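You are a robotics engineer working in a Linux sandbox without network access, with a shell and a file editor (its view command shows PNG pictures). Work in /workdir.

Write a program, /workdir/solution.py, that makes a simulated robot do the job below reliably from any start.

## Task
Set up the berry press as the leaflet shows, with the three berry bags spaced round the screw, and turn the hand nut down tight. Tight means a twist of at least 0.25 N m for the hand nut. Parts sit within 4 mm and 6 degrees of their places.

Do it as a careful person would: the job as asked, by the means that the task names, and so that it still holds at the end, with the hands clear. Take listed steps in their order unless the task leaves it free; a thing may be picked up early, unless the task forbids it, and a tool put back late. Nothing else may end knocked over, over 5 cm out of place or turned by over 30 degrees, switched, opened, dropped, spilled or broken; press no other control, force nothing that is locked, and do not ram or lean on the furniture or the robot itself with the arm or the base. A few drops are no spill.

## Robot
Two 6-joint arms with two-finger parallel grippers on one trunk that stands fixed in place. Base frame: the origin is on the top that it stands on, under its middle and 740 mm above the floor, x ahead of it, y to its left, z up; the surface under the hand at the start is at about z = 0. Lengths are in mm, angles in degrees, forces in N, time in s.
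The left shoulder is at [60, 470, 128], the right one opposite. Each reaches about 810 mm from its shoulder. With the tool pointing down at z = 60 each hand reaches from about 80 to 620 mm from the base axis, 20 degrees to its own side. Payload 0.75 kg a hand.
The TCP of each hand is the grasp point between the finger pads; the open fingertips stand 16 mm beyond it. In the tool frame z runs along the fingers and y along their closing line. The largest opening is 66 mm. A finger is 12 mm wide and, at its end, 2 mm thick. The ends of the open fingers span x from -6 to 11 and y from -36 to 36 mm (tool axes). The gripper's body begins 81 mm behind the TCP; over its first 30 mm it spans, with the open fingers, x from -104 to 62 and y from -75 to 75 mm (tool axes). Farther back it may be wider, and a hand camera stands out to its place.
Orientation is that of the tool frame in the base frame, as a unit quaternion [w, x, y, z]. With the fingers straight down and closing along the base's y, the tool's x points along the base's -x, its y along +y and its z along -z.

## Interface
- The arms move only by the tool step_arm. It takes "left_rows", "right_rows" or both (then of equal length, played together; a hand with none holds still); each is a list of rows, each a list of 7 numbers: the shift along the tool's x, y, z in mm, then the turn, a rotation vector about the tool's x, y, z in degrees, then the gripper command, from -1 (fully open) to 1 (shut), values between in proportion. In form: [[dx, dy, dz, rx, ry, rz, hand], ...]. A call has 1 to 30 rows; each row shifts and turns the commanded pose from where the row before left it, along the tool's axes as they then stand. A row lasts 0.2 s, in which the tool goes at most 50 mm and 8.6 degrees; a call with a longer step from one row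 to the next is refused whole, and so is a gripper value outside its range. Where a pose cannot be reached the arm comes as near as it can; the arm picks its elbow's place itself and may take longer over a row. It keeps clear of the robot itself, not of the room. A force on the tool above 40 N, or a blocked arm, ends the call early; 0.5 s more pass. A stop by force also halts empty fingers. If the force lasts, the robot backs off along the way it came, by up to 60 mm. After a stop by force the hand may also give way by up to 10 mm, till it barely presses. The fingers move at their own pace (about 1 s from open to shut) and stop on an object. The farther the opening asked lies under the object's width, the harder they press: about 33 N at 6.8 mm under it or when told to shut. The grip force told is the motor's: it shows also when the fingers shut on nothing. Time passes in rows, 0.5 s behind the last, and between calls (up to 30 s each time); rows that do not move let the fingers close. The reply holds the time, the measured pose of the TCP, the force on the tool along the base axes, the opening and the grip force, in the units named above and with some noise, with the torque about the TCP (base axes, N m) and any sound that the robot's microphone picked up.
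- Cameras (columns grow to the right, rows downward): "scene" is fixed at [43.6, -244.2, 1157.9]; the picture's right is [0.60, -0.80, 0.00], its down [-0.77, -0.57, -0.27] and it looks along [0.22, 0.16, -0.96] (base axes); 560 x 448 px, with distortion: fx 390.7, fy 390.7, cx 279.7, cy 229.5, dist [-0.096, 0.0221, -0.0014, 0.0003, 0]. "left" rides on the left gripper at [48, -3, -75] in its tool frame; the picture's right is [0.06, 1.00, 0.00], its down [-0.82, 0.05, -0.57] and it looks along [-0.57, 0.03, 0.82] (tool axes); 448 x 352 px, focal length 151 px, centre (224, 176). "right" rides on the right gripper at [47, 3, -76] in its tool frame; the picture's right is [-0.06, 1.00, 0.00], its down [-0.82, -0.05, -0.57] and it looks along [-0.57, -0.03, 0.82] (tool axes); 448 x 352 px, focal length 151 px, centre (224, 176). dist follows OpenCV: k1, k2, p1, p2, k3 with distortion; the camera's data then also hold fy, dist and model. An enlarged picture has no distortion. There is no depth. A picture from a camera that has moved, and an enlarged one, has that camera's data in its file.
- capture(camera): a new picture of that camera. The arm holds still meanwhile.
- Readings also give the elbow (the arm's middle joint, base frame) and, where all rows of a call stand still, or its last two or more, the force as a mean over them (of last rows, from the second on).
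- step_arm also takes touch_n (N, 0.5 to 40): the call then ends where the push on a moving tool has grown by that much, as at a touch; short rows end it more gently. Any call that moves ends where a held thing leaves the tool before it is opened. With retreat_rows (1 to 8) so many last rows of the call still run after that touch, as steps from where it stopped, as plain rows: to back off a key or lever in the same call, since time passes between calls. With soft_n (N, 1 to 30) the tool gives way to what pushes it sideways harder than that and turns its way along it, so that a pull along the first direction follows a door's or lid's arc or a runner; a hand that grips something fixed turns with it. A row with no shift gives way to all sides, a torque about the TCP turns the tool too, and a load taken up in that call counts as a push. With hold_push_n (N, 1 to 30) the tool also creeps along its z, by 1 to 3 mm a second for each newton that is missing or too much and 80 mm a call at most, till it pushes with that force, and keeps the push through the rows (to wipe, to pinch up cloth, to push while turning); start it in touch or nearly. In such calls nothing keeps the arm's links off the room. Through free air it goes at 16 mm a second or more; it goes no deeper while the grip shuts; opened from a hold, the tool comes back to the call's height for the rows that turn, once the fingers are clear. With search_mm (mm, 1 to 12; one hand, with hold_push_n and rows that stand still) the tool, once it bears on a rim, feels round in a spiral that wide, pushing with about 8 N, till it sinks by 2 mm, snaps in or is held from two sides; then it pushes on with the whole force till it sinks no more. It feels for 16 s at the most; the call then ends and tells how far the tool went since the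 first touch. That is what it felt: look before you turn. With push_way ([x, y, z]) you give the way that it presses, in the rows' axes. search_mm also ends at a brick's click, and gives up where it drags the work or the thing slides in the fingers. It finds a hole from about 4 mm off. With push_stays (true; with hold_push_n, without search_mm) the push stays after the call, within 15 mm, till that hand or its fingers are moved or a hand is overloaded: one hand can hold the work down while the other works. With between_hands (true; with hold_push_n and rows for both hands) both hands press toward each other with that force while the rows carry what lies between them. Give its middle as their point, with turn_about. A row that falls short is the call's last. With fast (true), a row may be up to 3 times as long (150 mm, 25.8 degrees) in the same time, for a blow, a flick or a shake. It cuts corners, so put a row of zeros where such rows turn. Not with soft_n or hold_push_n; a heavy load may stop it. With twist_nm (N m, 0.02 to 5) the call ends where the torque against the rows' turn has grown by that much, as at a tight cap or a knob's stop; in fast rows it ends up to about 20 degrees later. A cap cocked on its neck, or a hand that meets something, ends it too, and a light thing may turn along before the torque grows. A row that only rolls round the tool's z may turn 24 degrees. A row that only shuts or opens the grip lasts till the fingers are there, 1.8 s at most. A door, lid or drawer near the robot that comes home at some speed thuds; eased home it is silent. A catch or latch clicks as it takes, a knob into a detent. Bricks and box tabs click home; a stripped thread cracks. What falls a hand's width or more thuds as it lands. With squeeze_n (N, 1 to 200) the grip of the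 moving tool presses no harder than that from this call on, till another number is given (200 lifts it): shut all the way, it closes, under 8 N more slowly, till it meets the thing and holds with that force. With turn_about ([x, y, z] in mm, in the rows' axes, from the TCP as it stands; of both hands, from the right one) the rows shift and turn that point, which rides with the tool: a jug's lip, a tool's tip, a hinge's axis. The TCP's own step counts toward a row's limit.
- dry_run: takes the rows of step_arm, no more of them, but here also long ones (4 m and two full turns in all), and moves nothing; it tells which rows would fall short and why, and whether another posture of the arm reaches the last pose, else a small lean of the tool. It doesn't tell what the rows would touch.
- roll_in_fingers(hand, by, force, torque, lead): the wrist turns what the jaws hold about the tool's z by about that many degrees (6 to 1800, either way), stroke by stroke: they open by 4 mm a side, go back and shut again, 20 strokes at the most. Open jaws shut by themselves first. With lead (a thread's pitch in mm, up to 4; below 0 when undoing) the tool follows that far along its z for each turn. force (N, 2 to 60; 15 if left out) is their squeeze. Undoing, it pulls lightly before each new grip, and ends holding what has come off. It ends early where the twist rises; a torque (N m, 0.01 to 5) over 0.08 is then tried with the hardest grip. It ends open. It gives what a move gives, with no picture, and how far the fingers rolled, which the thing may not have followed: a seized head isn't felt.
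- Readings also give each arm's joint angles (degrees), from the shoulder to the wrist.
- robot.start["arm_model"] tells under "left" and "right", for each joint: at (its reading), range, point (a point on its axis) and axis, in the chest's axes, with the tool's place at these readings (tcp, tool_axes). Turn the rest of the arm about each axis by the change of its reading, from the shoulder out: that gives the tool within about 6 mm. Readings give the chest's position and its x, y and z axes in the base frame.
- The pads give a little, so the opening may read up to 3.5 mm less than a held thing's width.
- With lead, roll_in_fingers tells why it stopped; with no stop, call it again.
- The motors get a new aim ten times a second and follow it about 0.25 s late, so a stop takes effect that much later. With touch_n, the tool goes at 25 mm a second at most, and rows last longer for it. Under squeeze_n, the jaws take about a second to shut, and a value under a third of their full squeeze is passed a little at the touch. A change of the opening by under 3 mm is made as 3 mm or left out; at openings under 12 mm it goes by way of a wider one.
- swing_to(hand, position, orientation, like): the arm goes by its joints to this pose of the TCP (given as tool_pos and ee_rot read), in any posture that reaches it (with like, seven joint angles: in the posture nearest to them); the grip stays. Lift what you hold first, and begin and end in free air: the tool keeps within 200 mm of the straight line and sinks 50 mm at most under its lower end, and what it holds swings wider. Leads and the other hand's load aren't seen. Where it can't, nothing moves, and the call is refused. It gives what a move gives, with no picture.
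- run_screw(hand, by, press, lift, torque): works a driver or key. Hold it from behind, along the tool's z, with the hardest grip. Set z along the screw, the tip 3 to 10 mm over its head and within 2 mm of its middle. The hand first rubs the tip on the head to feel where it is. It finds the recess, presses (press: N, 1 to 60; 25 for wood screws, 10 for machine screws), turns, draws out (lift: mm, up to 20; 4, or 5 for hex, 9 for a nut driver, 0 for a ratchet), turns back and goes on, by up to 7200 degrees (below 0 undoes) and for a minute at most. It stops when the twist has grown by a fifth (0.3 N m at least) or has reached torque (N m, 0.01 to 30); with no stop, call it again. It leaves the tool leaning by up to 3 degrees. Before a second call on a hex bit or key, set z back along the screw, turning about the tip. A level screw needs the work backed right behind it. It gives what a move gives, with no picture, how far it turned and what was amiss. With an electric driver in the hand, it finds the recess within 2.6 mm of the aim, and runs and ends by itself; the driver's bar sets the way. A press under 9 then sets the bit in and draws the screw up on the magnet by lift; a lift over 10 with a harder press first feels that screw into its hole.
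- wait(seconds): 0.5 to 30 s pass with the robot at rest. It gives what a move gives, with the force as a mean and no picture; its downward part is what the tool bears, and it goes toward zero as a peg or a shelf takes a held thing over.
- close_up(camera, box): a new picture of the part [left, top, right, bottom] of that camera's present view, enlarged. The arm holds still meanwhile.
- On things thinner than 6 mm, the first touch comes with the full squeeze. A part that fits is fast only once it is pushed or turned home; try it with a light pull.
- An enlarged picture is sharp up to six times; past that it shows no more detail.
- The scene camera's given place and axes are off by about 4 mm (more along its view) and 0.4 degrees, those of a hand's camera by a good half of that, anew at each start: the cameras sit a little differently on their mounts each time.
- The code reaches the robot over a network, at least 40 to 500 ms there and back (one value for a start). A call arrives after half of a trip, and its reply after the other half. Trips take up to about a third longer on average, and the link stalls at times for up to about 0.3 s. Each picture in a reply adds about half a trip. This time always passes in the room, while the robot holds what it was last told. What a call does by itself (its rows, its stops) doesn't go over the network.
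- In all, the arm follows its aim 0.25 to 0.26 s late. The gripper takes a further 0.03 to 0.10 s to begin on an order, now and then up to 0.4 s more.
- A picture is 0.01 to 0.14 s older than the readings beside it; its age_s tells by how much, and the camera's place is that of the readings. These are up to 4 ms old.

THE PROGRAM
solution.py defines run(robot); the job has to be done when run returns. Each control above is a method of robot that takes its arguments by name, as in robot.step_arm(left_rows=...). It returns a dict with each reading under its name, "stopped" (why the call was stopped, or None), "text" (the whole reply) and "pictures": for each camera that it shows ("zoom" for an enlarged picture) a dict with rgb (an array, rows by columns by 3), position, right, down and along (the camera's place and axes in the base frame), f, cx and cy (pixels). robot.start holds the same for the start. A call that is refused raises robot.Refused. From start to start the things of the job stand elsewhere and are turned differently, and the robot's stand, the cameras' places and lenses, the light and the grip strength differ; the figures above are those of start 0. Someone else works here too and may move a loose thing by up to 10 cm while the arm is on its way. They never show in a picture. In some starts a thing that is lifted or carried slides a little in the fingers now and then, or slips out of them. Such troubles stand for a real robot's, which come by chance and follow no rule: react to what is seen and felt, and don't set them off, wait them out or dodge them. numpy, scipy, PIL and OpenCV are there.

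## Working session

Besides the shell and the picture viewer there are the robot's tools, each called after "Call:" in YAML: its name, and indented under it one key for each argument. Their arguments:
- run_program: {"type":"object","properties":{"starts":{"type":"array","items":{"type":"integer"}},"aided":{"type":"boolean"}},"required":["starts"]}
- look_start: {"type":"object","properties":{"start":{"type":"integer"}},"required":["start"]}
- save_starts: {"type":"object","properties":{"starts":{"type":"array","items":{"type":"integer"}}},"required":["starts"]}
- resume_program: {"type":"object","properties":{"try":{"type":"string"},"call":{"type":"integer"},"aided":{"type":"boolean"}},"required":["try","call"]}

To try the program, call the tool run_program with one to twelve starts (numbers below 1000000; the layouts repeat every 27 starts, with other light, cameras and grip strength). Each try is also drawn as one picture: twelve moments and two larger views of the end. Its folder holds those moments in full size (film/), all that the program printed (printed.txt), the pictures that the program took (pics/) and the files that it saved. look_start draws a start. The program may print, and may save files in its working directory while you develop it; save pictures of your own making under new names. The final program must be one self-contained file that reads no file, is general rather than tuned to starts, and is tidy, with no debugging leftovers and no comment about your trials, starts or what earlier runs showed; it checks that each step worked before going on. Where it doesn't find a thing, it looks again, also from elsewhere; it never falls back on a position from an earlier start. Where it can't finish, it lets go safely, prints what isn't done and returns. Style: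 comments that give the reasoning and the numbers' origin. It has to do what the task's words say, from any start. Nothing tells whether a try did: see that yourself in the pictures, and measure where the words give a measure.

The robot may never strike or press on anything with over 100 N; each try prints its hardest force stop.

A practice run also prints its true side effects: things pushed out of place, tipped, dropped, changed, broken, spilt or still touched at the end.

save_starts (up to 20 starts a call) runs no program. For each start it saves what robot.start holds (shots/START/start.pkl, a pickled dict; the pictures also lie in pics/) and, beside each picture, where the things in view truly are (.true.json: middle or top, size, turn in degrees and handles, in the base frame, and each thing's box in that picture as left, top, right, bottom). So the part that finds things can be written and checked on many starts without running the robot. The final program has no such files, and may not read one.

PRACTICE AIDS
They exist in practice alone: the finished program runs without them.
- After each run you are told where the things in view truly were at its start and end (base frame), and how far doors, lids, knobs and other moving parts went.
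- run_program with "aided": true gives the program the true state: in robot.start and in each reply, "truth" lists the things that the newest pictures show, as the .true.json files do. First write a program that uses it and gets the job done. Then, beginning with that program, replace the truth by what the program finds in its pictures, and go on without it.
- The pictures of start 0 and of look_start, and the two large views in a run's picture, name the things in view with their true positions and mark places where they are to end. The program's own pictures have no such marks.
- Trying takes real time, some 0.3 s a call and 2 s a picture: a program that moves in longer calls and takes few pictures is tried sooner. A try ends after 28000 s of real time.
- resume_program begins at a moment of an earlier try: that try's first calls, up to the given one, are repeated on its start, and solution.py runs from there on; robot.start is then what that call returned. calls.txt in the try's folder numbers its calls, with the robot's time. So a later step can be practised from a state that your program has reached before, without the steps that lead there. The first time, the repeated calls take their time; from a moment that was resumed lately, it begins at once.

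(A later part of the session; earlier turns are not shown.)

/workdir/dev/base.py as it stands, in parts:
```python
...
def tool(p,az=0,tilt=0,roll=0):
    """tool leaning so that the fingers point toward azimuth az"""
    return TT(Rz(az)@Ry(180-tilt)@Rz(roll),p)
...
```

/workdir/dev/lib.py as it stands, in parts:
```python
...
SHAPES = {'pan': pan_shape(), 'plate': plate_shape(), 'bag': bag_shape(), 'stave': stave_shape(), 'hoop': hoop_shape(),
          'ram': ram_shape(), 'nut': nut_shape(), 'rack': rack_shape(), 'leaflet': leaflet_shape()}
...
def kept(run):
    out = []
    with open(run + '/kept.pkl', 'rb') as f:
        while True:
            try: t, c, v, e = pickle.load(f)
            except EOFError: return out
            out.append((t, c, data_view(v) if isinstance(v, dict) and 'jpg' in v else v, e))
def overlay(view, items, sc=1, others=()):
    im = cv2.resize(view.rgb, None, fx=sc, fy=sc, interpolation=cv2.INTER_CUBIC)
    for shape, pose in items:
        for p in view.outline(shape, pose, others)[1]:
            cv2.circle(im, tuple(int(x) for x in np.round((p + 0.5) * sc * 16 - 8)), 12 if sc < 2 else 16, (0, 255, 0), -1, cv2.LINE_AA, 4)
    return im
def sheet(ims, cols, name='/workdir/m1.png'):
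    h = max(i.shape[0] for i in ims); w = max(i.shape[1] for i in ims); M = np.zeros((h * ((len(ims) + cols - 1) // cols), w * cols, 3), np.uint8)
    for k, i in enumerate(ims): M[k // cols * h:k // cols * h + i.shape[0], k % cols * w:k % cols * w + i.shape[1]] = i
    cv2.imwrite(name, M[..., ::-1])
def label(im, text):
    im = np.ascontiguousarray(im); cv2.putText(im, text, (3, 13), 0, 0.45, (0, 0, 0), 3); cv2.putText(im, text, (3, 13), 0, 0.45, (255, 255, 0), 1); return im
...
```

```bash
cd /workdir && cat src/d_arm.py; cat src/e_world.py
```

```text
# ---------------------------------------------------------------- the arms

# The links and ranges are those of robot.start["arm_model"], without its fixed third joint.
SHOULDER = {'left': at(60, 470, 128), 'right': at(60, -470, 128)}
OTHER = {'left': 'right', 'right': 'left'}
ELBOW, FOREARM, HAND = (59.55, 0, 300), 300, 199.7
# Kept well inside the ranges, and off the stretched elbow and the straight wrist.
LOWEST = np.array([-130, -95, 24, -160, 14, -167])
HIGHEST = np.array([130, 63, 165, 160, 119, 167])
PARKED = np.array([0, -50, 112, 0, 95, 0.0])     # folded up over its own base
OPEN = 66.0
SHAKE = np.array([0.4, 0, -1.0, 0.5, 0.9, 0.5])     # just breaks each joint loose; elbow and wrist cancel


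def links(shoulder, q):
    """The poses of elbow, wrist and tool."""
    elbow = shoulder @ rz(q[0]) @ ry(q[1]) @ at(*ELBOW) @ ry(q[2])
    wrist = elbow @ at(z=FOREARM) @ rz(q[3]) @ ry(q[4])
    return elbow, wrist, wrist @ rz(q[5]) @ at(z=HAND)


def forward(shoulder, q):
    return links(shoulder, q)[2]


def inverse(shoulder, pose):
    """The joint angles for a tool pose, with the elbow up. Out of reach, the elbow is stretched."""
    pose = inv(shoulder) @ pose
    wrist = pose[:3, 3] - HAND * pose[:3, 2]
    upper, kink = norm(ELBOW), np.arctan2(ELBOW[0], ELBOW[2])
    bend = np.arccos(np.clip((wrist @ wrist - upper ** 2 - FOREARM ** 2) / (2 * upper * FOREARM), -1, 1))
    pitch = np.arctan2(norm(wrist[:2]), wrist[2]) - np.arctan2(FOREARM * np.sin(bend), upper + FOREARM * np.cos(bend))
    q = bearing(wrist), (pitch - kink) / DEG, (bend + kink) / DEG
    rest = (rz(q[0]) @ ry(q[1] + q[2]))[:3, :3].T @ pose[:3, :3]
    return np.array([*q, bearing(rest[:2, 2]), lean(rest), bearing([-rest[2, 0], rest[2, 1]])])


def allowed(q):
    """Within the ranges, with the wrist not so near the shoulder's axis that it would whirl round."""
    reach = (ry(q[1]) @ at(*ELBOW) @ ry(q[2]))[0] @ [0, 0, FOREARM, 1]
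    return bool((q > LOWEST).all() and (q < HIGHEST).all() and reach > 70)


def straight(shoulder, start, goal, step=12):
    """Joint angles along a straight move of the tool from one pose to another."""
    move = to_step(inv(start) @ goal)
    count = int(max(norm(move[:3]) / step, norm(move[3:]) / 4)) + 1
    return [inverse(shoulder, start @ from_step(move * k / count)) for k in range(count + 1)]


def slack(q):
    """How far a joint's aim must lead it to keep it going down (first row) or up in angle, as
    measured in free air. Shoulder and elbow lift the arm's weight when their angle goes down."""
    shoulder = 1.5 + 1.4 * (ry(q[1]) @ at(*ELBOW))[0, 3] / 300
    return np.array([[-0.12, -max(shoulder, 0.6), -0.7, -0.12, -0.25, -0.12], [0.12, -0.15, 0.0, 0.12, 0.25, 0.12]])


class Arm:
    """One arm with its camera. Joint angles are the true ones: readings plus calibrated offsets."""

    def __init__(self, robot, side):
        self.robot, self.side, self.reply = robot, side, robot.start
        self.wide = robot.start['pictures'][side]
        self.shoulder, self.offset = SHOULDER[side], np.zeros(6)
        self.told_mount = inv(self.told_pose()) @ camera_pose(self.wide)
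        self.mount = self.told_mount
        self.opening = OPEN
        self.aim_at(self.told_pose())

    def aim_at(self, pose):
        """Notes the commanded pose, and the joint readings that the motors aim at with it."""
        self.commanded, self.aim = pose, inverse(SHOULDER[self.side], pose)

    def told_pose(self):
        w, x, y, z = self.reply[self.side + '_ee_rot']
        pose = at(*self.reply[self.side + '_tool_pos'])
        pose[:3, :3] = Rotation.from_quat([x, y, z, w]).as_matrix()
        return pose

    @property
    def q(self):
        return inverse(SHOULDER[self.side], self.told_pose()) + self.offset

    @property
    def pose(self):
        return forward(self.shoulder, self.q)

    @property
    def gap(self):
        return self.reply[self.side + '_finger_gap']

    @property
    def twist(self):
        return self.reply[self.side + '_wrist_torque'][2]

    def look(self, point, radius):
        """An enlarged picture round a point. The joints creep, so the picture's own pose is used."""
        local = carry(inv(self.pose @ self.mount), point)
        scale = self.wide['f'] / max(local[2], 20)
        return self.look_box(zoom_box(self.wide, local[:2] * scale + [self.wide['cx'], self.wide['cy']], 1.27 * radius * scale))

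    def look_at(self, thing, margin):
        """An enlarged picture of as much of a thing as the camera can see, and so many mm round it."""
        view = View(self.wide, None)
        view.reading, view.gap = self.q - self.offset, self.gap
        points, pixels, _ = self.place_view(view).outline(thing.shape, thing.pose)
        if not len(points):
            raise Trouble(f'the {thing.kind} is out of sight')
        margins = margin * view.f / view.local(points)[:, 2:]
        low, high = (pixels - margins).min(0), (pixels + margins).max(0)
        return self.look_box(zoom_box(self.wide, (low + high) / 2, ((high - low) / view.size).max() * view.size[0] / 2))

    def look_box(self, corners):
        picture = self.robot.close_up(camera=self.side, box=corners)['pictures']['zoom']
        view = View(picture, None)
        view.reading, view.gap = inverse(SHOULDER[self.side], camera_pose(picture) @ inv(self.told_mount)), self.gap
        return self.place_view(view)

    def place_view(self, view):
        view.tool = forward(self.shoulder, view.reading + self.offset)
        view.pose = view.tool @ self.mount
        view.fingers = [solid.moved(view.tool) for solid in finger_solids(view.gap)]
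        return view

    def synchronise(self):
        """Rows count from the commanded pose, which no reading tells; swing_to sets it outright."""
        pose = self.told_pose()
        x, y, z, w = Rotation.from_matrix(pose[:3, :3]).as_quat()
        with suppress(self.robot.Refused):
            self.reply = self.robot.swing_to(hand=self.side, position=pose[:3, 3].tolist(), orientation=[w, x, y, z],
                                             like=list(self.reply[self.side + '_joint angles']))
            self.aim_at(pose)

    def send(self, aims, **options):
        """Plays joint aims, one row each, or more where a row would be too long. The robot takes rows
        to 0.1 mm and 0.01 degrees, so they are rounded here and the next row makes up for it."""
        rows, reached = [], [self.commanded]
        for start, goal in zip([self.aim] + aims, aims):
            for count in itertools.count(1):
                poses = [forward(SHOULDER[self.side], start + (goal - start) * k / count) for k in range(count + 1)]
                steps = [to_step(inv(a) @ b) for a, b in zip(poses, poses[1:])]
                if all(norm(step[:3]) < 49 and norm(step[3:]) < 8.5 for step in steps):
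                    break
            for pose in poses[1:]:
                step = [round(float(value), digits) for value, digits in zip(to_step(inv(reached[-1]) @ pose), (1, 1, 1, 2, 2, 2))]
                rows.append(step + [1 - 2 * self.opening / OPEN])
                reached.append(reached[-1] @ from_step(step))
        for first in range(0, len(rows), 30):
            self.reply = self.robot.step_arm(**{self.side + '_rows': rows[first:first + 30]}, **options)
            if self.reply['stopped'] or 'out of reach' in self.reply['text']:
                self.aim_at(self.told_pose())       # a stop sets the commanded pose to the measured one
                raise Trouble(f"the {self.side} arm was stopped: {self.reply['stopped'] or 'out of reach'}")
        self.commanded, self.aim = reached[-1], aims[-1]

    def follow(self, path, pace=1.0, **options):
        """Goes through a list of joint angles, starting and ending gently, with the aims leading
        each joint by its slack. Pace 1 is 200 mm or 37 degrees a second."""
        path = np.array([self.q, *path])
        dense = [path[0]]
        for a, b in zip(path, path[1:]):
            count = int(abs(b - a).max() / 4) + 1
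            dense += [a + (b - a) * (k + 1) / count for k in range(count)]
        dense, poses = np.array(dense), [forward(self.shoulder, q) for q in dense]
        steps = np.array([to_step(inv(a) @ b) for a, b in zip(poses, poses[1:])])
        rows = np.max([norm(steps[:, :3], axis=1) / 40, norm(steps[:, 3:], axis=1) / 7.4, abs(np.diff(dense, axis=0)).max(1) / 9], 0)
        way = np.r_[0, np.cumsum(rows / pace + 1e-9)]
        count = int(np.ceil(way[-1] + min(1.5, way[-1])))
        speed = np.minimum(np.minimum(np.arange(count), np.arange(count)[::-1]) * 0.35 + 0.4, 1)
        stops = np.cumsum(speed) / speed.sum() * way[-1]
        lead, last, aims = self.aim + self.offset - path[0], path[0], []
        for q in np.transpose([np.interp(stops, way, angles) for angles in dense.T]):
            down, up = slack(q)
            moves = abs(q - last) > 0.12
            lead = np.where(moves, np.where(q > last, up, down), lead)
            last = np.where(moves, q, last)
            aims.append(q + lead - self.offset)
        self.send(aims, **options)

    def line(self, *goals, pace=1.0):
        """Takes the tool through these poses in straight moves."""
        self.follow([q for a, b in zip((self.pose, *goals), goals) for q in straight(self.shoulder, a, b)[1:]], pace)

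    def miss(self, goal, point):
        """How far a point that rides with the tool is from where the goal would have it."""
        return carry(self.pose, point) - carry(goal, point)

    def come_down(self, goal, point):
        """The joints stick and slip by a millimetre or two, so small corrections only make them hunt.
        Instead the last stretch down is repeated, with the aim shifted against the miss."""
        shift = np.zeros(3)
        for count in range(7):
            if count:
                self.line(at(*shift + [0, 0, 12]) @ goal, at(*shift) @ goal, pace=0.25)
            else:
                self.line(goal, pace=0.4)
            miss = self.miss(goal, point)
            log('    miss', miss)  #DBG
            if norm(miss[:2]) < 2 + count / 4 and abs(miss[2]) < 2.5 + count / 4:
                return
            if miss[2] > 9:     # far more than the joints ever stick
                break
            shift -= 0.6 * miss.clip(-5, 5)
        raise Trouble(f'the {self.side} hand does not get down to its grip')

    def dip(self, goal, point, depth):
        """Takes a point down through the place where the goal has it, to within a millimetre. A dying
        shake settles the other joints till the shoulder's arc leads there; then the shoulder alone moves."""
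        mouth, shift = carry(goal, point), np.zeros(3)
        down = np.array([0, 1, 0, 0, 0, 0]) / norm((mouth - self.shoulder[:3, 3])[:2]) / DEG      # by 1 mm
        self.follow([inverse(self.shoulder, goal) - 11 * down], 0.25)
        for count in range(8):
            q = inverse(self.shoulder, at(*shift) @ goal)
            centre = q + slack(q).mean(0) - self.offset
            centre[1] = self.q[1] + slack(q)[:, 1].mean() - self.offset[1] if count == 0 else self.aim[1]
            self.send([centre + SHAKE * share for share in (1, -0.85, 0.7, -0.55, 0.4, -0.25, 0.1, 0)])
            height = self.miss(goal, point)[2]
            ahead = (carry(forward(self.shoulder, self.q + height * down), point) - mouth)[:2]
            log('    miss', np.r_[ahead, height])  #DBG
            if norm(ahead) < 0.6 + 0.07 * count:
                break
            shift[:2] -= ahead / (count + 2)
        centre[1] = self.q[1] + slack(q)[1, 1] - self.offset[1]
        self.send([centre + down * way for way in np.linspace(0, height + depth, 5)])

    def set_opening(self, opening, squeeze=None):
        self.opening = opening
        self.send([self.aim], **({} if squeeze is None else {'squeeze_n': squeeze}))


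# ---------------------------------------------------------------- keeping clear

def octagon(width, top):
    return carry(rz(22.5), np.vstack([ring(width / 2 / np.cos(22.5 * DEG), z, 8) for z in (0, top)]))


# The camera post between the arms, and each arm's base plate, column, shoulder and wiring box.
POST = [Solid(octagon(110, 110)), Solid(np.vstack([box((-45, 30), (-30, 30), (100,)), box((-150, 30), (-30, 30), (900,))]))]
BASES = [Solid(corners + [*shoulder[:2, 3], 0]) for shoulder in SHOULDER.values()
         for corners in (octagon(203, 7), octagon(134, 82), octagon(116, 150), box((-200, -60), (-65, 65), (0, 70)))]


def walls(things=()):
    """The room's walls may begin just behind the table, and 140 mm beyond its sides."""
    sides = [max([640] + [sign * thing.middle[1] + 160 for thing in things]) for sign in (-1, 1)]
    return [Solid(box(xs, ys, (0, 900))) for xs, ys in (((755, 900), (-900, 900)), ((-300, 900), (-sides[0], -1000)),
                                                       ((-300, 900), (sides[1], 1000)))]


def parked_arm(side):
    x, y = SHOULDER[side][:2, 3]
    return Solid(box((x - 250, x + 170), (y - 90, y + 90), (240, 560)))


class Space:
    """The room that one arm has, with its fingers at some opening and perhaps a load (points in
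    the tool frame) between them."""

    def __init__(self, arm, solids, gap=OPEN, load=()):
        self.shoulder, self.solids = arm.shoulder, list(solids) + POST + BASES + [parked_arm(OTHER[arm.side])]
        self.balls = np.vstack([gripper_balls(gap), np.c_[np.reshape(load, (-1, 3)), np.zeros(len(load))]])
        self.middles = np.array([solid.middle for solid in self.solids])
        self.radii = np.array([solid.radius for solid in self.solids])

    def elbow_room(self, tool):
        """The robot lets its gripper come no nearer to its own base than 175 to 200 mm, as dry runs tell."""
        return norm(carry(tool, [0, 0, -90]) - [*self.shoulder[:2, 3], 60]) - 180

    def clearance(self, q, enough=40.0):
        """The least distance from the table and the solids, up to `enough`."""
        elbow, wrist, tool = links(self.shoulder, q)
        forearm = elbow[:3, 3] + (wrist - elbow)[:3, 3] * np.linspace(0, 1, 7)[:, None]
        points = np.vstack([carry(tool, self.balls[:, :3]), forearm])
        radii = np.r_[self.balls[:, 3], np.full(7, 42.0)]
        least = min(enough, (points[:, 2] - radii).min(), max(self.elbow_room(tool), 3))
        apart = np.sqrt(((points ** 2).sum(1)[:, None] - 2 * points @ self.middles.T + (self.middles ** 2).sum(1)).clip(min=0))
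        apart -= radii[:, None] + self.radii
        for k in np.flatnonzero(apart.min(0) < least):
            near = apart[:, k] < least
            if near.any():
                least = min(least, np.maximum(self.solids[k].distance(points[near]) - radii[near], apart[near, k]).min())
        return least

    def free(self, q, margin):
        return allowed(q) and self.clearance(q, margin) >= margin

    def way_out(self, q, margin):
        """Postures that lift the tool straight up out of a tight place, as far as that gains room."""
        way, tool, room, useful = [q], forward(self.shoulder, q), self.clearance(q, margin), 1
        while room < margin - 1 and len(way) < 12:
            q = inverse(self.shoulder, at(z=12 * len(way)) @ tool)
            new = self.clearance(q, margin)
            if not allowed(q) or abs(q - way[-1]).max() > 15 or new < room - 1.5:
                break
            way.append(q)
            if new > room + 1:
                room, useful = new, len(way)
        return way[:useful]

    def route(self, start, goal):
        """Joint angles that lead from start to goal, with as wide a margin as can be had."""
        for margin in (28, 18, 10):
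            out, back = self.way_out(start, margin), self.way_out(goal, margin)
            between = self.connect(out[-1], back[-1], margin)
            if between is not None:
                return out[1:] + between + back[::-1]
        raise Trouble('no free way for the arm')

    def connect(self, start, goal, margin):
        """The postures between start and goal: none, those of a lifted arm, or those of two random
        trees that grow till they meet. Near either end, the room that there is there will do."""
        ends = [(forward(self.shoulder, q)[:3, 3], min(margin, self.clearance(q) - 3)) for q in (start, goal)]
        chance, sweep = np.random.default_rng(0), np.array([1, 1, 1, 0.5, 0.5, 0.25])

        def passable(a, b):
            count = int(abs((b - a) * sweep).max() / 1.5) + 1
            for q in a + (b - a) * chance.permutation(np.arange(1, count + 1) / count)[:, None]:
                place = forward(self.shoulder, q)[:3, 3]
                need = min(margin, *(room + 0.25 * norm(place - end) for end, room in ends))
                if self.clearance(q, need) < need or not (allowed(q) or abs(q - start).max() < 8):
                    return False
            return True

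        def lifted(q, by):
            return np.r_[q[0], max(q[1] - by, min(q[1], -45)), q[2:]]

        detours = [[]] + [[lifted((start + goal) / 2, by)] for by in (8, 16)]
        detours += [[lifted(start, a), lifted(goal, b)] for a, b in sorted(itertools.product((0, 8, 18, 35), repeat=2), key=sum)[1:]]
        for detour in detours:
            path = [start, *detour, goal]
            if all(passable(a, b) for a, b in zip(path, path[1:])):
                return detour
        trees = [[start]], [[goal]]     # each node is kept as the whole way to it
        for k in range(1500):
            own, other = trees[k % 2], trees[1 - k % 2]
            target = chance.uniform(np.minimum(start, goal) - 50, np.maximum(start, goal) + 50)
            way = min(own, key=lambda way: norm((way[-1] - target) * sweep))
            node = way[-1] + (target - way[-1]) * min(1, chance.uniform(4, 30) / norm((target - way[-1]) * sweep))
            if passable(way[-1], node):
                own.append(way + [node])
                back = min(other, key=lambda way: norm((way[-1] - node) * sweep))
                if passable(node, back[-1]):
                    path = (own[-1] + back[::-1])[::1 - 2 * (k % 2)]
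                    for i in range(len(path)):      # cut the corners that can be cut
                        while i + 2 < len(path) and passable(path[i], path[i + 2]):
                            del path[i + 1]
                    return path[1:-1]
        return None
```

```bash
cd /workdir && ls runs/051_start44 | head -50; sed -n 1210,1228p runs/051_start44/calls.txt | cut -c1-400; grep -v "still\|found bag\|found stave\|  found [a-z]" runs/051_start44/log.txt | awk -F'[][ ]' '$2>=1899 && $2<2400' | cut -c1-180 | head -50
```

```text
calls.txt
ck_00.pkl
ck_01.pkl
ck_02.pkl
ck_03.pkl
ck_04.pkl
ck_05.pkl
ck_06.pkl
ck_07.pkl
ck_08.pkl
ck_09.pkl
ck_10.pkl
ck_11.pkl
ck_12.pkl
film
film.png
kept.pkl
log.txt
pics
printed.txt
solution.py
1210 1876.3 s step_arm
1211 1876.4 s close_up
1212 1878.2 s step_arm
1213 1878.2 s close_up
1214 1878.5 s close_up
1215 1880.2 s step_arm
1216 1882.3 s step_arm
1217 1884.5 s step_arm
1218 1886.7 s step_arm
1219 1888.9 s step_arm
1220 1891.1 s step_arm
1221 1893.3 s step_arm
1222 1895.5 s step_arm
1223 1897.7 s step_arm
1224 1899.2 s step_arm
1225 1900.4 s step_arm
1226 1900.5 s close_up
1227 1902.1 s step_arm
1228 1904.3 s step_arm
[1899 2966 3916]   found 0.92 [ 1.45  1.37  0.24  0.12 -0.02 -0.01] T[ 3  0 -1]
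[1899 2966 3916] CHECKPOINT 11 1899
[1899 2966 3916] MOVE stave [129. -61.  55.] right ([0, 0, 79], 90, 10, 17) 6 2.3 False
[1902 2975 3923]   found 0.90 [ 0.   -0.16  0.02  0.11 -0.02  0.12] T[ 3  1 -1]
[1904 2978 3925]     miss [-0.35  1.18  1.61]
[1905 2979 3926]   gap 13.0 27.7 [-0.5   1.29  0.79]
[1908 2985 3933]   in hand 0.93 [-1.55 -1.41  0.49  0.78  0.39 -0.07] T[ 3  2 -2]
[1910 2988 3937]   in hand 0.86 [-0.   -0.04  0.15  0.03  0.25  0.05] T[ 4  1 -1]
[1911 2988 3938]   pan 0.71 37 [-0.06 -0.57 -0.44]
[1913 2992 3945]     miss [-0.38  1.62  6.68]
[1914 2994 3948]     miss [-0.4   1.11  8.18]
[1915 2996 3950]     miss [-0.07 -0.12  6.37]
[1916 2998 3953]   entry [ 0.54  0.24 -9.85]
[1917 2999 3956]   seated [1.39 1.19 1.11]
[1920 3002 3960]   found 0.92 [-0.53 -0.64  1.79 -0.04 -0.03  0.  ] T[ 3  2 -2]
[1920 3002 3960] CHECKPOINT 12 1920
[1920 3002 3961] MOVE stave [550. 372.   7.] left ([-4.0, 0.0, 72.0], 0, 90, 17) [130.  60.   0.] 18.1 True
[1923 3011 3968]   found 0.12 [ -0.1    9.1  -10.78  -1.77   0.03  -0.  ] T[-180 -422   77] tilt 0/90
[1923 3011 3968] MISHAP the stave is not seen where it should be
[1933 3028 3982]   pan again 0.66 [ 0.04  0.85  0.65 -0.21  0.13 -0.01]
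[2032 3108 4104] survey 5 of 7 [[562.0, 82.0, 69.0], [557.0, 86.0, 69.0], [400.0, 236.0, 33.0], [337.0, 506.0, 54.0], [526.0, 81.0, 14.0], [400.0, 101.0, 58.0], [400.0, 218.0, 34.0
[2062 3184 4199] survey 5 of 7 [[376.0, 254.0, 35.0], [402.0, 235.0, 29.0], [164.0, -169.0, 21.0], [164.0, -166.0, 17.0], [143.0, 48.0, 12.0], [164.0, -180.0, 17.0], [340.0, -469.0
[2182 3341 4394] survey 5 of 7 [[621.0, 208.0, 135.0], [62.0, -555.0, 12.0], [384.0, 71.0, 12.0], [355.0, 72.0, 14.0], [549.0, 270.0, 15.0], [578.0, 287.0, 64.0], [373.0, 254.0, 35
[2211 3435 4524] survey 5 of 7 [[616.0, 208.0, 139.0], [373.0, 254.0, 35.0], [353.0, 253.0, 27.0], [355.0, 253.0, 34.0], [374.0, 253.0, 34.0], [283.0, 672.0, 14.0]]
[2223 3485 4624] survey 5 of 7 [[616.0, 208.0, 139.0], [348.0, -440.0, 18.0], [372.0, 253.0, 32.0]]
[2223 3485 4625] things leaflet [635.  90. 129.] rack [366. 169.  12.] ram [ 574. -241.   29.] hoop [ 268. -495.    7.] nut [  82. -158.   12.]
[2223 3485 4625] MISHAP no stave is found that an arm can bring to its place
[2233 3532 4660]   pan again 0.64 [0.2  0.78 0.08 0.09 0.09 0.08]
[2332 3611 4774] survey 5 of 7 [[527.0, 147.0, 17.0], [530.0, 119.0, 12.0], [215.0, 681.0, 15.0], [744.0, 503.0, 51.0], [558.0, 83.0, 60.0], [213.0, 664.0, 16.0], [283.0, 665.0, 19
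[2357 3693 4872] survey 5 of 7 [[614.0, 212.0, 121.0], [607.0, 178.0, 122.0], [744.0, 503.0, 51.0], [342.0, -479.0, 42.0], [369.0, 253.0, 26.0], [357.0, 253.0, 24.0], [356.0, 254.0
```

```bash
cd /workdir/dev && cat > t_a.py <<'E'
from lib import *
K=kept('/workdir/runs/051_start44')
ims=[]
for t,c,v,e in K:
    if t in('hand','find') and 1200<=c<=1290 or t in ('hand','find') and 1570<=c<=1590:
        print(t,c,v.reading.round(1), v.tool[:3,3].round(1), v.tool[:3,2].round(2), v.tool[:3,0].round(2))
        ims.append(label(overlay(v,[(SHAPES[e[0]],e[1])]),'%s %d'%(t,c)))
sheet(ims[:12],4)
E
python3 t_a.py; cat show.py
```

```text
find 1203 [-51.   40.6  50.7 -34.6  52.3  47.2] [ 400.8 -100.1  172. ] [ 0.02 -0.73 -0.69] [-0.02  0.69 -0.73]
find 1205 [-10.8  -4.3 114.  -23.   67.3  85.7] [371.4 336.7 142.3] [-0.02 -0.34 -0.94] [ 0.01  0.94 -0.34]
hand 1211 [-62.7  35.6  50.2  13.   79.6 -48.4] [361.6 -16.3 170.3] [ 0.33 -0.09 -0.94] [-0.9   0.27 -0.34]
hand 1213 [-63.8  40.1  46.4  13.6  78.9 -49.6] [361.  -35.9 149.9] [ 0.33 -0.09 -0.94] [-0.9   0.27 -0.35]
hand 1226 [-63.8  38.9  49.   12.9  76.7 -50.5] [358.3 -36.4 147.4] [ 0.33 -0.11 -0.94] [-0.9   0.26 -0.35]
hand 1238 [-62.9  38.3  49.6  10.3  75.8 -50. ] [358.7 -36.7 148.5] [ 0.3  -0.14 -0.94] [-0.91  0.25 -0.33]
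hand 1250 [-61.7  38.7  48.6   6.8  76.2 -48.1] [360.1 -36.9 147.6] [ 0.25 -0.16 -0.95] [-0.92  0.25 -0.29]
hand 1262 [-60.5  38.4  49.1   3.3  75.6 -46.6] [360.1 -37.2 147.5] [ 0.2  -0.2  -0.96] [-0.93  0.25 -0.25]
hand 1274 [-59.2  37.6  49.8  -1.7  74.3 -44.2] [357.9 -40.3 151.5] [ 0.15 -0.25 -0.96] [-0.94  0.26 -0.21]
hand 1281 [-60.1  39.   47.7   0.8  75.3 -45.7] [359.1 -43.9 148.9] [ 0.18 -0.23 -0.96] [-0.94  0.25 -0.24]
find 1572 [44.9  5.6 93.7 -0.2 69.5 24.2] [ 359.  -173.3  175.6] [ 0.15  0.09 -0.98] [-0.93 -0.32 -0.17]
hand 1578 [59.  40.8 39.2 -7.3 96.5 72.1] [362.7 -14.4 170.5] [ 0.16 -0.05 -0.99] [-0.94  0.28 -0.17]
hand 1580 [58.2 31.9 59.  -6.9 85.7 72.8] [354.1 -41.5 148.3] [ 0.16 -0.05 -0.99] [-0.95  0.28 -0.16]
find 1588 [58.1 31.7 54.2 -7.1 89.9 72.2] [355.6 -41.2 175.3] [ 0.17 -0.04 -0.99] [-0.94  0.28 -0.17]
from lib import *
import sys
run=sys.argv[1]; tags=sys.argv[2].split(','); sl=eval('slice(%s)'%sys.argv[3]) if len(sys.argv)>3 else slice(None); sc=float(sys.argv[4]) if len(sys.argv)>4 else 0.6
K=[k for k in kept('../runs/'+run) if k[0] in tags][sl]
sheet([label(cv2.resize(overlay(v,[(SHAPES[e[0]],e[1])],2),None,fx=sc/2,fy=sc/2,interpolation=cv2.INTER_AREA),'%s %d'%(t,c)) for t,c,v,e in K],int(1100/448/sc))
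```

View /workdir/m1.png

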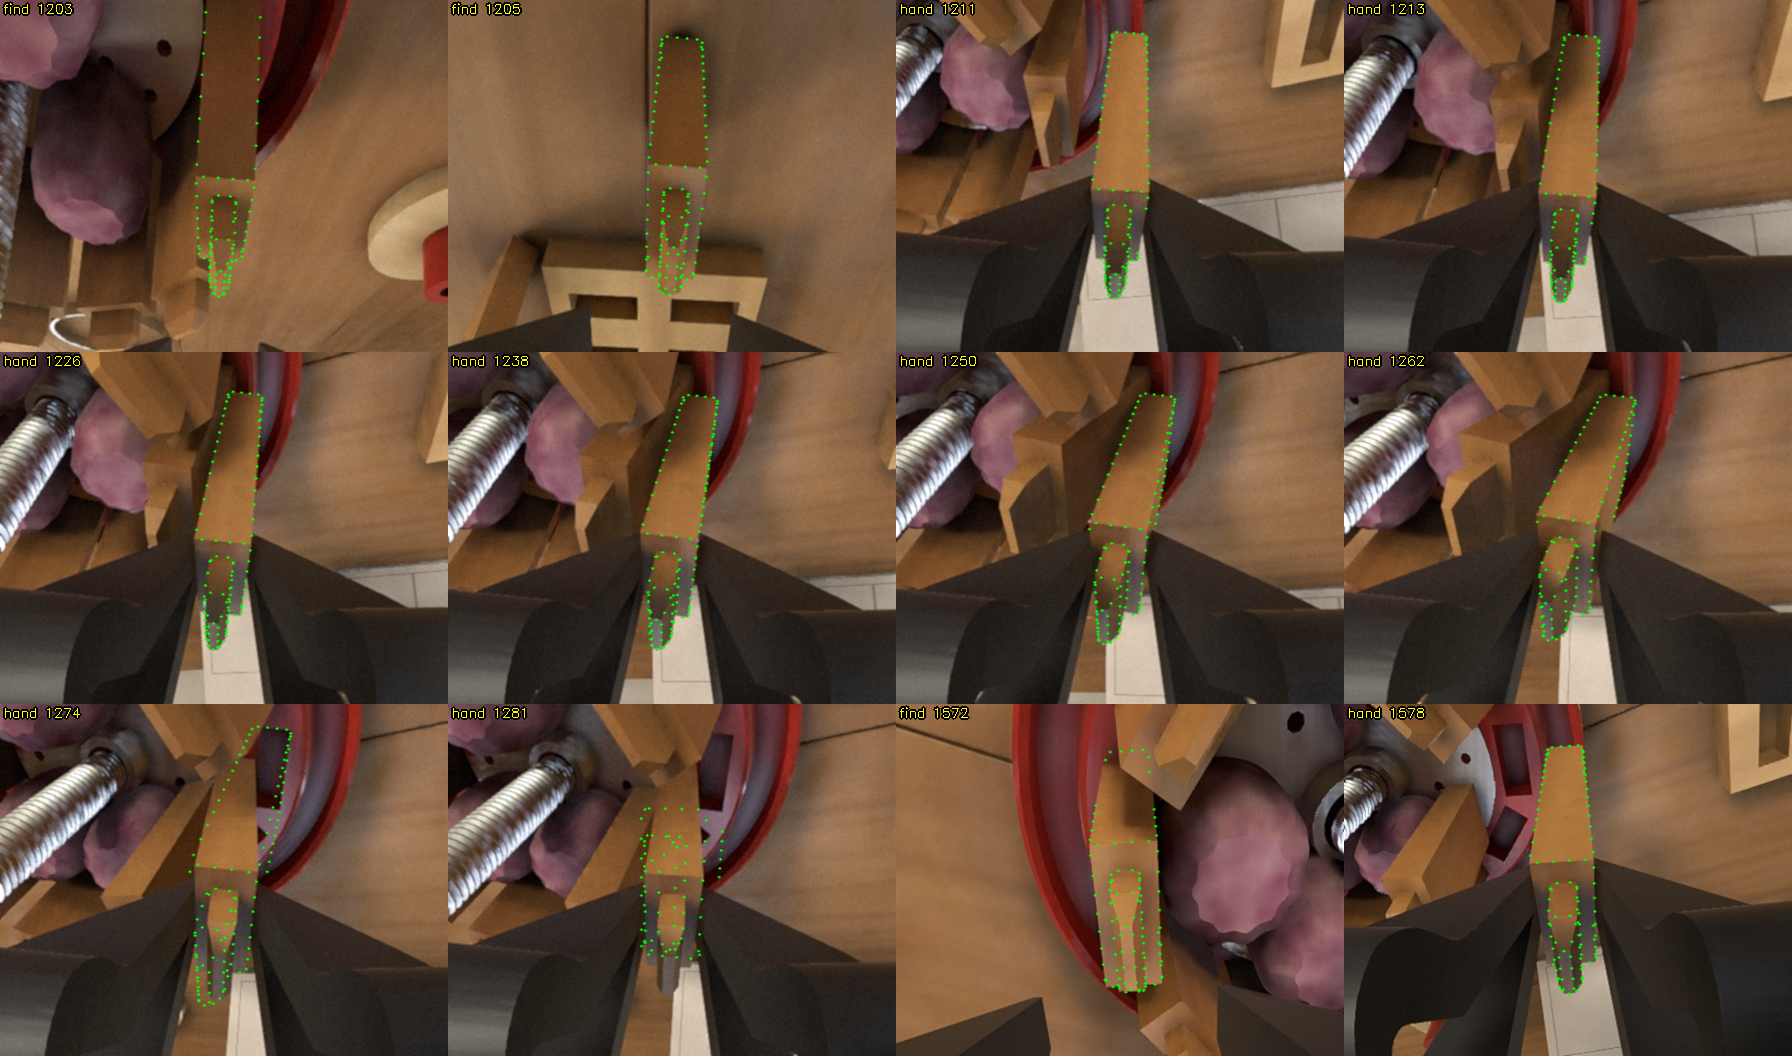

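```bash
cd /workdir && ls runs/051_start44/pics | wc -l; ls runs/051_start44/film; grep -h "miss \[" runs/04[078]_*/log.txt runs/051_*/log.txt | wc -l; for r in runs/039_* runs/040_* runs/047_* runs/048_* runs/050_* runs/051_*; do echo -n "$r: "; grep -c "entry" $r/log.txt | tr '\n' ' '; awk '/    miss \[/{n++} /entry|gap|seated/{if(n>=6) printf "%s(%d) ", $1, n; n=0} END{print ""}' $r/log.txt; done
```

```text
3988
00_0s.png
01_79s.png
02_240s.png
03_506s.png
04_992s.png
05_1380s.png
06_2093s.png
07_2902s.png
08_3567s.png
09_4171s.png
10_5131s.png
11_5477s.png
1685
runs/039_start1: 16 [581(6) 
runs/039_start3: 18 [947(8) 
runs/039_start4: 14 
runs/039_start7: 17 [371(6) 
runs/040_start11: 20 
runs/040_start12: 14 
runs/040_start13: 1 [657(6) 
runs/040_start18: 18 [623(6) 
runs/040_start2: 20 
runs/040_start8: 18 
runs/047_start0: 1 
runs/047_start10: 28 
runs/047_start13: 18 [448(7) [1149(7) 
runs/047_start5: 15 [450(7) 
runs/048_start0: 1 
runs/048_start13: 16 [499(7) 
runs/048_start14: 18 [408(6) 
runs/048_start5: 15 [638(6) [652(6) 
runs/048_start6: 14 [727(6) [775(7) [787(8) 
runs/048_start9: 16 [491(6) 
runs/050_start16: 16 
runs/051_start27: 17 [182(7) 
runs/051_start33: 14 
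runs/051_start35: 15 [220(6) [737(7) 
runs/051_start42: 14 
runs/051_start44: 20 [1224(8) [1236(8) [1248(8) [1260(8) [1272(8) 
runs/051_start46: 17 
```

```bash
cd /workdir && awk -F'[][ ]' '$2>=490 && $2<=1100' runs/051_start44/log.txt | grep -v "miss \[\|in hand\|  found [01]\|gap\|entry\|seated\|  pan 0" | cut -c1-330
```

```text
[506 708 762] CHECKPOINT 06 506
[506 708 763] MOVE stave [ 77. -35.  55.] right ([0, 0, 79], 90, -20, 17) 4 6.4 False
[524 735 791] CHECKPOINT 07 524
[524 735 792] MOVE stave [306. 327.  55.] left ([0, 0, 79], 90, 0, 17) [130. -60.   0.] 0.3 True
[533 754 807] DROP stave [141.91 -37.44  36.54]
[534 755 808] MISHAP dropped on purpose
[544 773 822]   pan again 0.78 [ 0.08  0.15 -0.42  0.04  0.06  0.01]
[544 773 822]   still 0.00 [-0.  0.  0. -0. -0. -0.]
[544 773 823]   still 0.85 [-0.09  0.55 -0.23  0.01  0.08 -0.33]
[544 773 823]   still 0.88 [ 0.04  0.31 -0.56 -0.07  0.14  0.11]
[544 773 825]   in press 0.47 [-13.01  -2.65  17.27  -1.11  -0.11  -0.16] T[-20  31 -18]
[544 773 826]   in press 0.45 [-15.98  11.69   8.05  -0.1   -6.78   0.1 ] T[61  9 -9] tilt 0/7
[544 773 827]   in press 0.47 [16.28  2.64  7.38 -4.99 -6.69 -0.17] T[27 33 -8] tilt 0/8
[544 773 830]   in press 0.31 [ -0.19 -18.94  15.99  -1.07   0.55  -1.41] T[ -9 -21 -17]
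[544 773 831]   in press 0.27 [-20.33  -5.59  10.38  -0.75  -8.01   2.46] T[-11  46 -11] tilt 0/8
[544 773 832]   in press 0.25 [-0.06 -1.92  8.39  0.2  -7.69  0.41] T[ 4  9 -9] tilt 0/8
[544 773 833]   in press 0.24 [-0.61  1.12 14.   -0.47  4.03 -3.31] T[ 48   0 -15] tilt 0/4
[544 773 834]   in press 0.36 [-10.74  10.52   9.37  -6.83   2.56  -0.36] T[ -6 -19 -10] tilt 0/7
[643 860 949]   found stave 0.12 0.85 [ 142.94 -114.87   17.49] lean 90
[643 860 950]   found stave 0.12 0.62 [ 143.63 -120.65   34.33] lean 86
[643 860 950] survey 13 of 13 [[143.0, -115.0, 17.0], [144.0, -121.0, 34.0], [144.0, -89.0, 22.0], [144.0, -123.0, 38.0], [145.0, -81.0, 26.0], [145.0, -83.0, 23.0]]
[650 905 1015]   found stave 0.14 0.86 [ 142.98 -114.69   16.25] lean 90
[650 905 1020] survey 12 of 13 [[143.0, -115.0, 16.0], [168.0, -2.0, 17.0], [143.0, -95.0, 17.0], [281.0, 650.0, 16.0], [146.0, -112.0, 44.0], [145.0, -95.0, 15.0], [166.0, 139.0, 7.0], [144.0, -95.0, 15.0], [168.0, -9.0, 26.0], [146.0, -112.0, 43.0], [145.0, -95.0, 45.0], [166.0, 127.0, 6.0], [146.0, -96.0, 18.0]]
[767 1050 1196]   found stave 0.16 0.87 [ 143.05 -114.73   16.36] lean 90
[767 1050 1201] survey 12 of 13 [[143.0, -115.0, 16.0], [320.0, 528.0, 17.0], [143.0, -95.0, 17.0], [143.0, -95.0, 16.0], [144.0, -119.0, 39.0], [558.0, 269.0, 18.0], [319.0, 528.0, 23.0], [142.0, -94.0, 14.0]]
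[780 1104 1291]   found stave 0.16 0.87 [ 143.05 -114.73   16.36] lean 90
[780 1104 1296] survey 12 of 13 [[143.0, -115.0, 16.0], [143.0, -95.0, 17.0], [143.0, -95.0, 16.0], [144.0, -119.0, 39.0], [377.0, 513.0, 6.0], [558.0, 269.0, 20.0], [142.0, -94.0, 14.0], [164.0, -237.0, 13.0]]
[795 1167 1397]   found stave 0.16 0.87 [ 143.05 -114.73   16.36] lean 90
[795 1167 1401] survey 12 of 13 [[143.0, -115.0, 16.0], [143.0, -95.0, 17.0], [143.0, -95.0, 16.0], [144.0, -119.0, 39.0], [558.0, 269.0, 20.0], [142.0, -94.0, 14.0], [377.0, 514.0, 4.0]]
[795 1167 1402] things leaflet [642.  91. 129.] rack [367. 169.  12.] ram [ 573. -241.   29.] hoop [ 268. -496.    7.] nut [  82. -158.   13.] stave [503. 209.  55.] stave [210. 140.  55.] stave [373. 337.  55.] stave [290. 253.  55.] stave [201. 191.  56.] stave [269. 153.  56.] stave [ 143. -115.   17.] stave [ 144. -121.   34
[795 1167 1402] MOVE stave [ 144. -121.   34.] right ([0, 0, 79], 90, -30, 17) 1 7.7 False
[822 1247 1476] CHECKPOINT 07 822
[822 1247 1476] MOVE stave [ 143. -115.   17.] right ([0, 0, 79], 90, 75, 17) 7 14.3 False
[824 1251 1479] MISHAP the stave is not seen where it should be
[834 1270 1495]   pan again 0.77 [ 0.18  0.34 -0.01  0.09  0.03 -0.01]
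[834 1270 1496]   still 0.89 [-0.21  0.43  0.22  0.04  0.11  0.16]
[834 1270 1496]   still 0.93 [-0.05  0.22  0.06  0.    0.08  0.1 ]
[834 1270 1497]   still 0.91 [ 0.23  0.28  0.25  0.18 -0.07 -0.07]
[933 1348 1604] survey 11 of 12 [[354.0, -42.0, 98.0], [348.0, -485.0, 17.0], [353.0, -43.0, 98.0], [723.0, 457.0, 69.0], [273.0, 556.0, 16.0], [315.0, 184.0, 45.0], [318.0, 532.0, 22.0], [543.0, 271.0, 24.0], [407.0, 235.0, 41.0], [349.0, -442.0, 18.0], [392.0, 88.0, 40.0], [378.0, 106.0, 65.0]]
[959 1423 1688] survey 11 of 12 [[354.0, -42.0, 97.0], [723.0, 457.0, 69.0], [354.0, -42.0, 100.0], [348.0, -485.0, 16.0], [392.0, 88.0, 39.0], [543.0, 271.0, 24.0], [685.0, 608.0, 55.0], [328.0, 191.0, 35.0]]
[1068 1542 1846] survey 11 of 12 [[354.0, -42.0, 97.0], [354.0, -42.0, 97.0], [563.0, -101.0, 58.0], [609.0, 181.0, 142.0], [571.0, 112.0, 61.0], [686.0, 609.0, 55.0], [375.0, 254.0, 29.0], [403.0, 217.0, 30.0], [357.0, 254.0, 30.0], [348.0, -481.0, 16.0], [330.0, 217.0, 26.0]]
[1093 1614 1958] survey 11 of 12 [[354.0, -42.0, 97.0], [354.0, -42.0, 97.0], [565.0, -56.0, 97.0], [686.0, 609.0, 55.0], [608.0, 187.0, 143.0], [348.0, -481.0, 16.0]]
[1100 1658 2056] survey 11 of 12 [[354.0, -42.0, 97.0], [354.0, -42.0, 97.0], [686.0, 609.0, 55.0], [608.0, 187.0, 143.0], [348.0, -481.0, 16.0], [346.0, -481.0, 20.0]]
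[1100 1658 2057] things leaflet [641.  92. 129.] rack [366. 169.  12.] ram [ 574. -241.   29.] hoop [ 267. -495.    8.] nut [  82. -157.   12.] stave [290. 253.  55.] stave [211. 140.  55.] stave [373. 337.  55.] stave [202. 191.  54.] stave [270. 152.  55.] stave [503. 209.  54.]
[1100 1658 2058] MOVE stave [270. 152.  55.] right ([0, 0, 79], 90, -30, 17) 3 8.9 False
```

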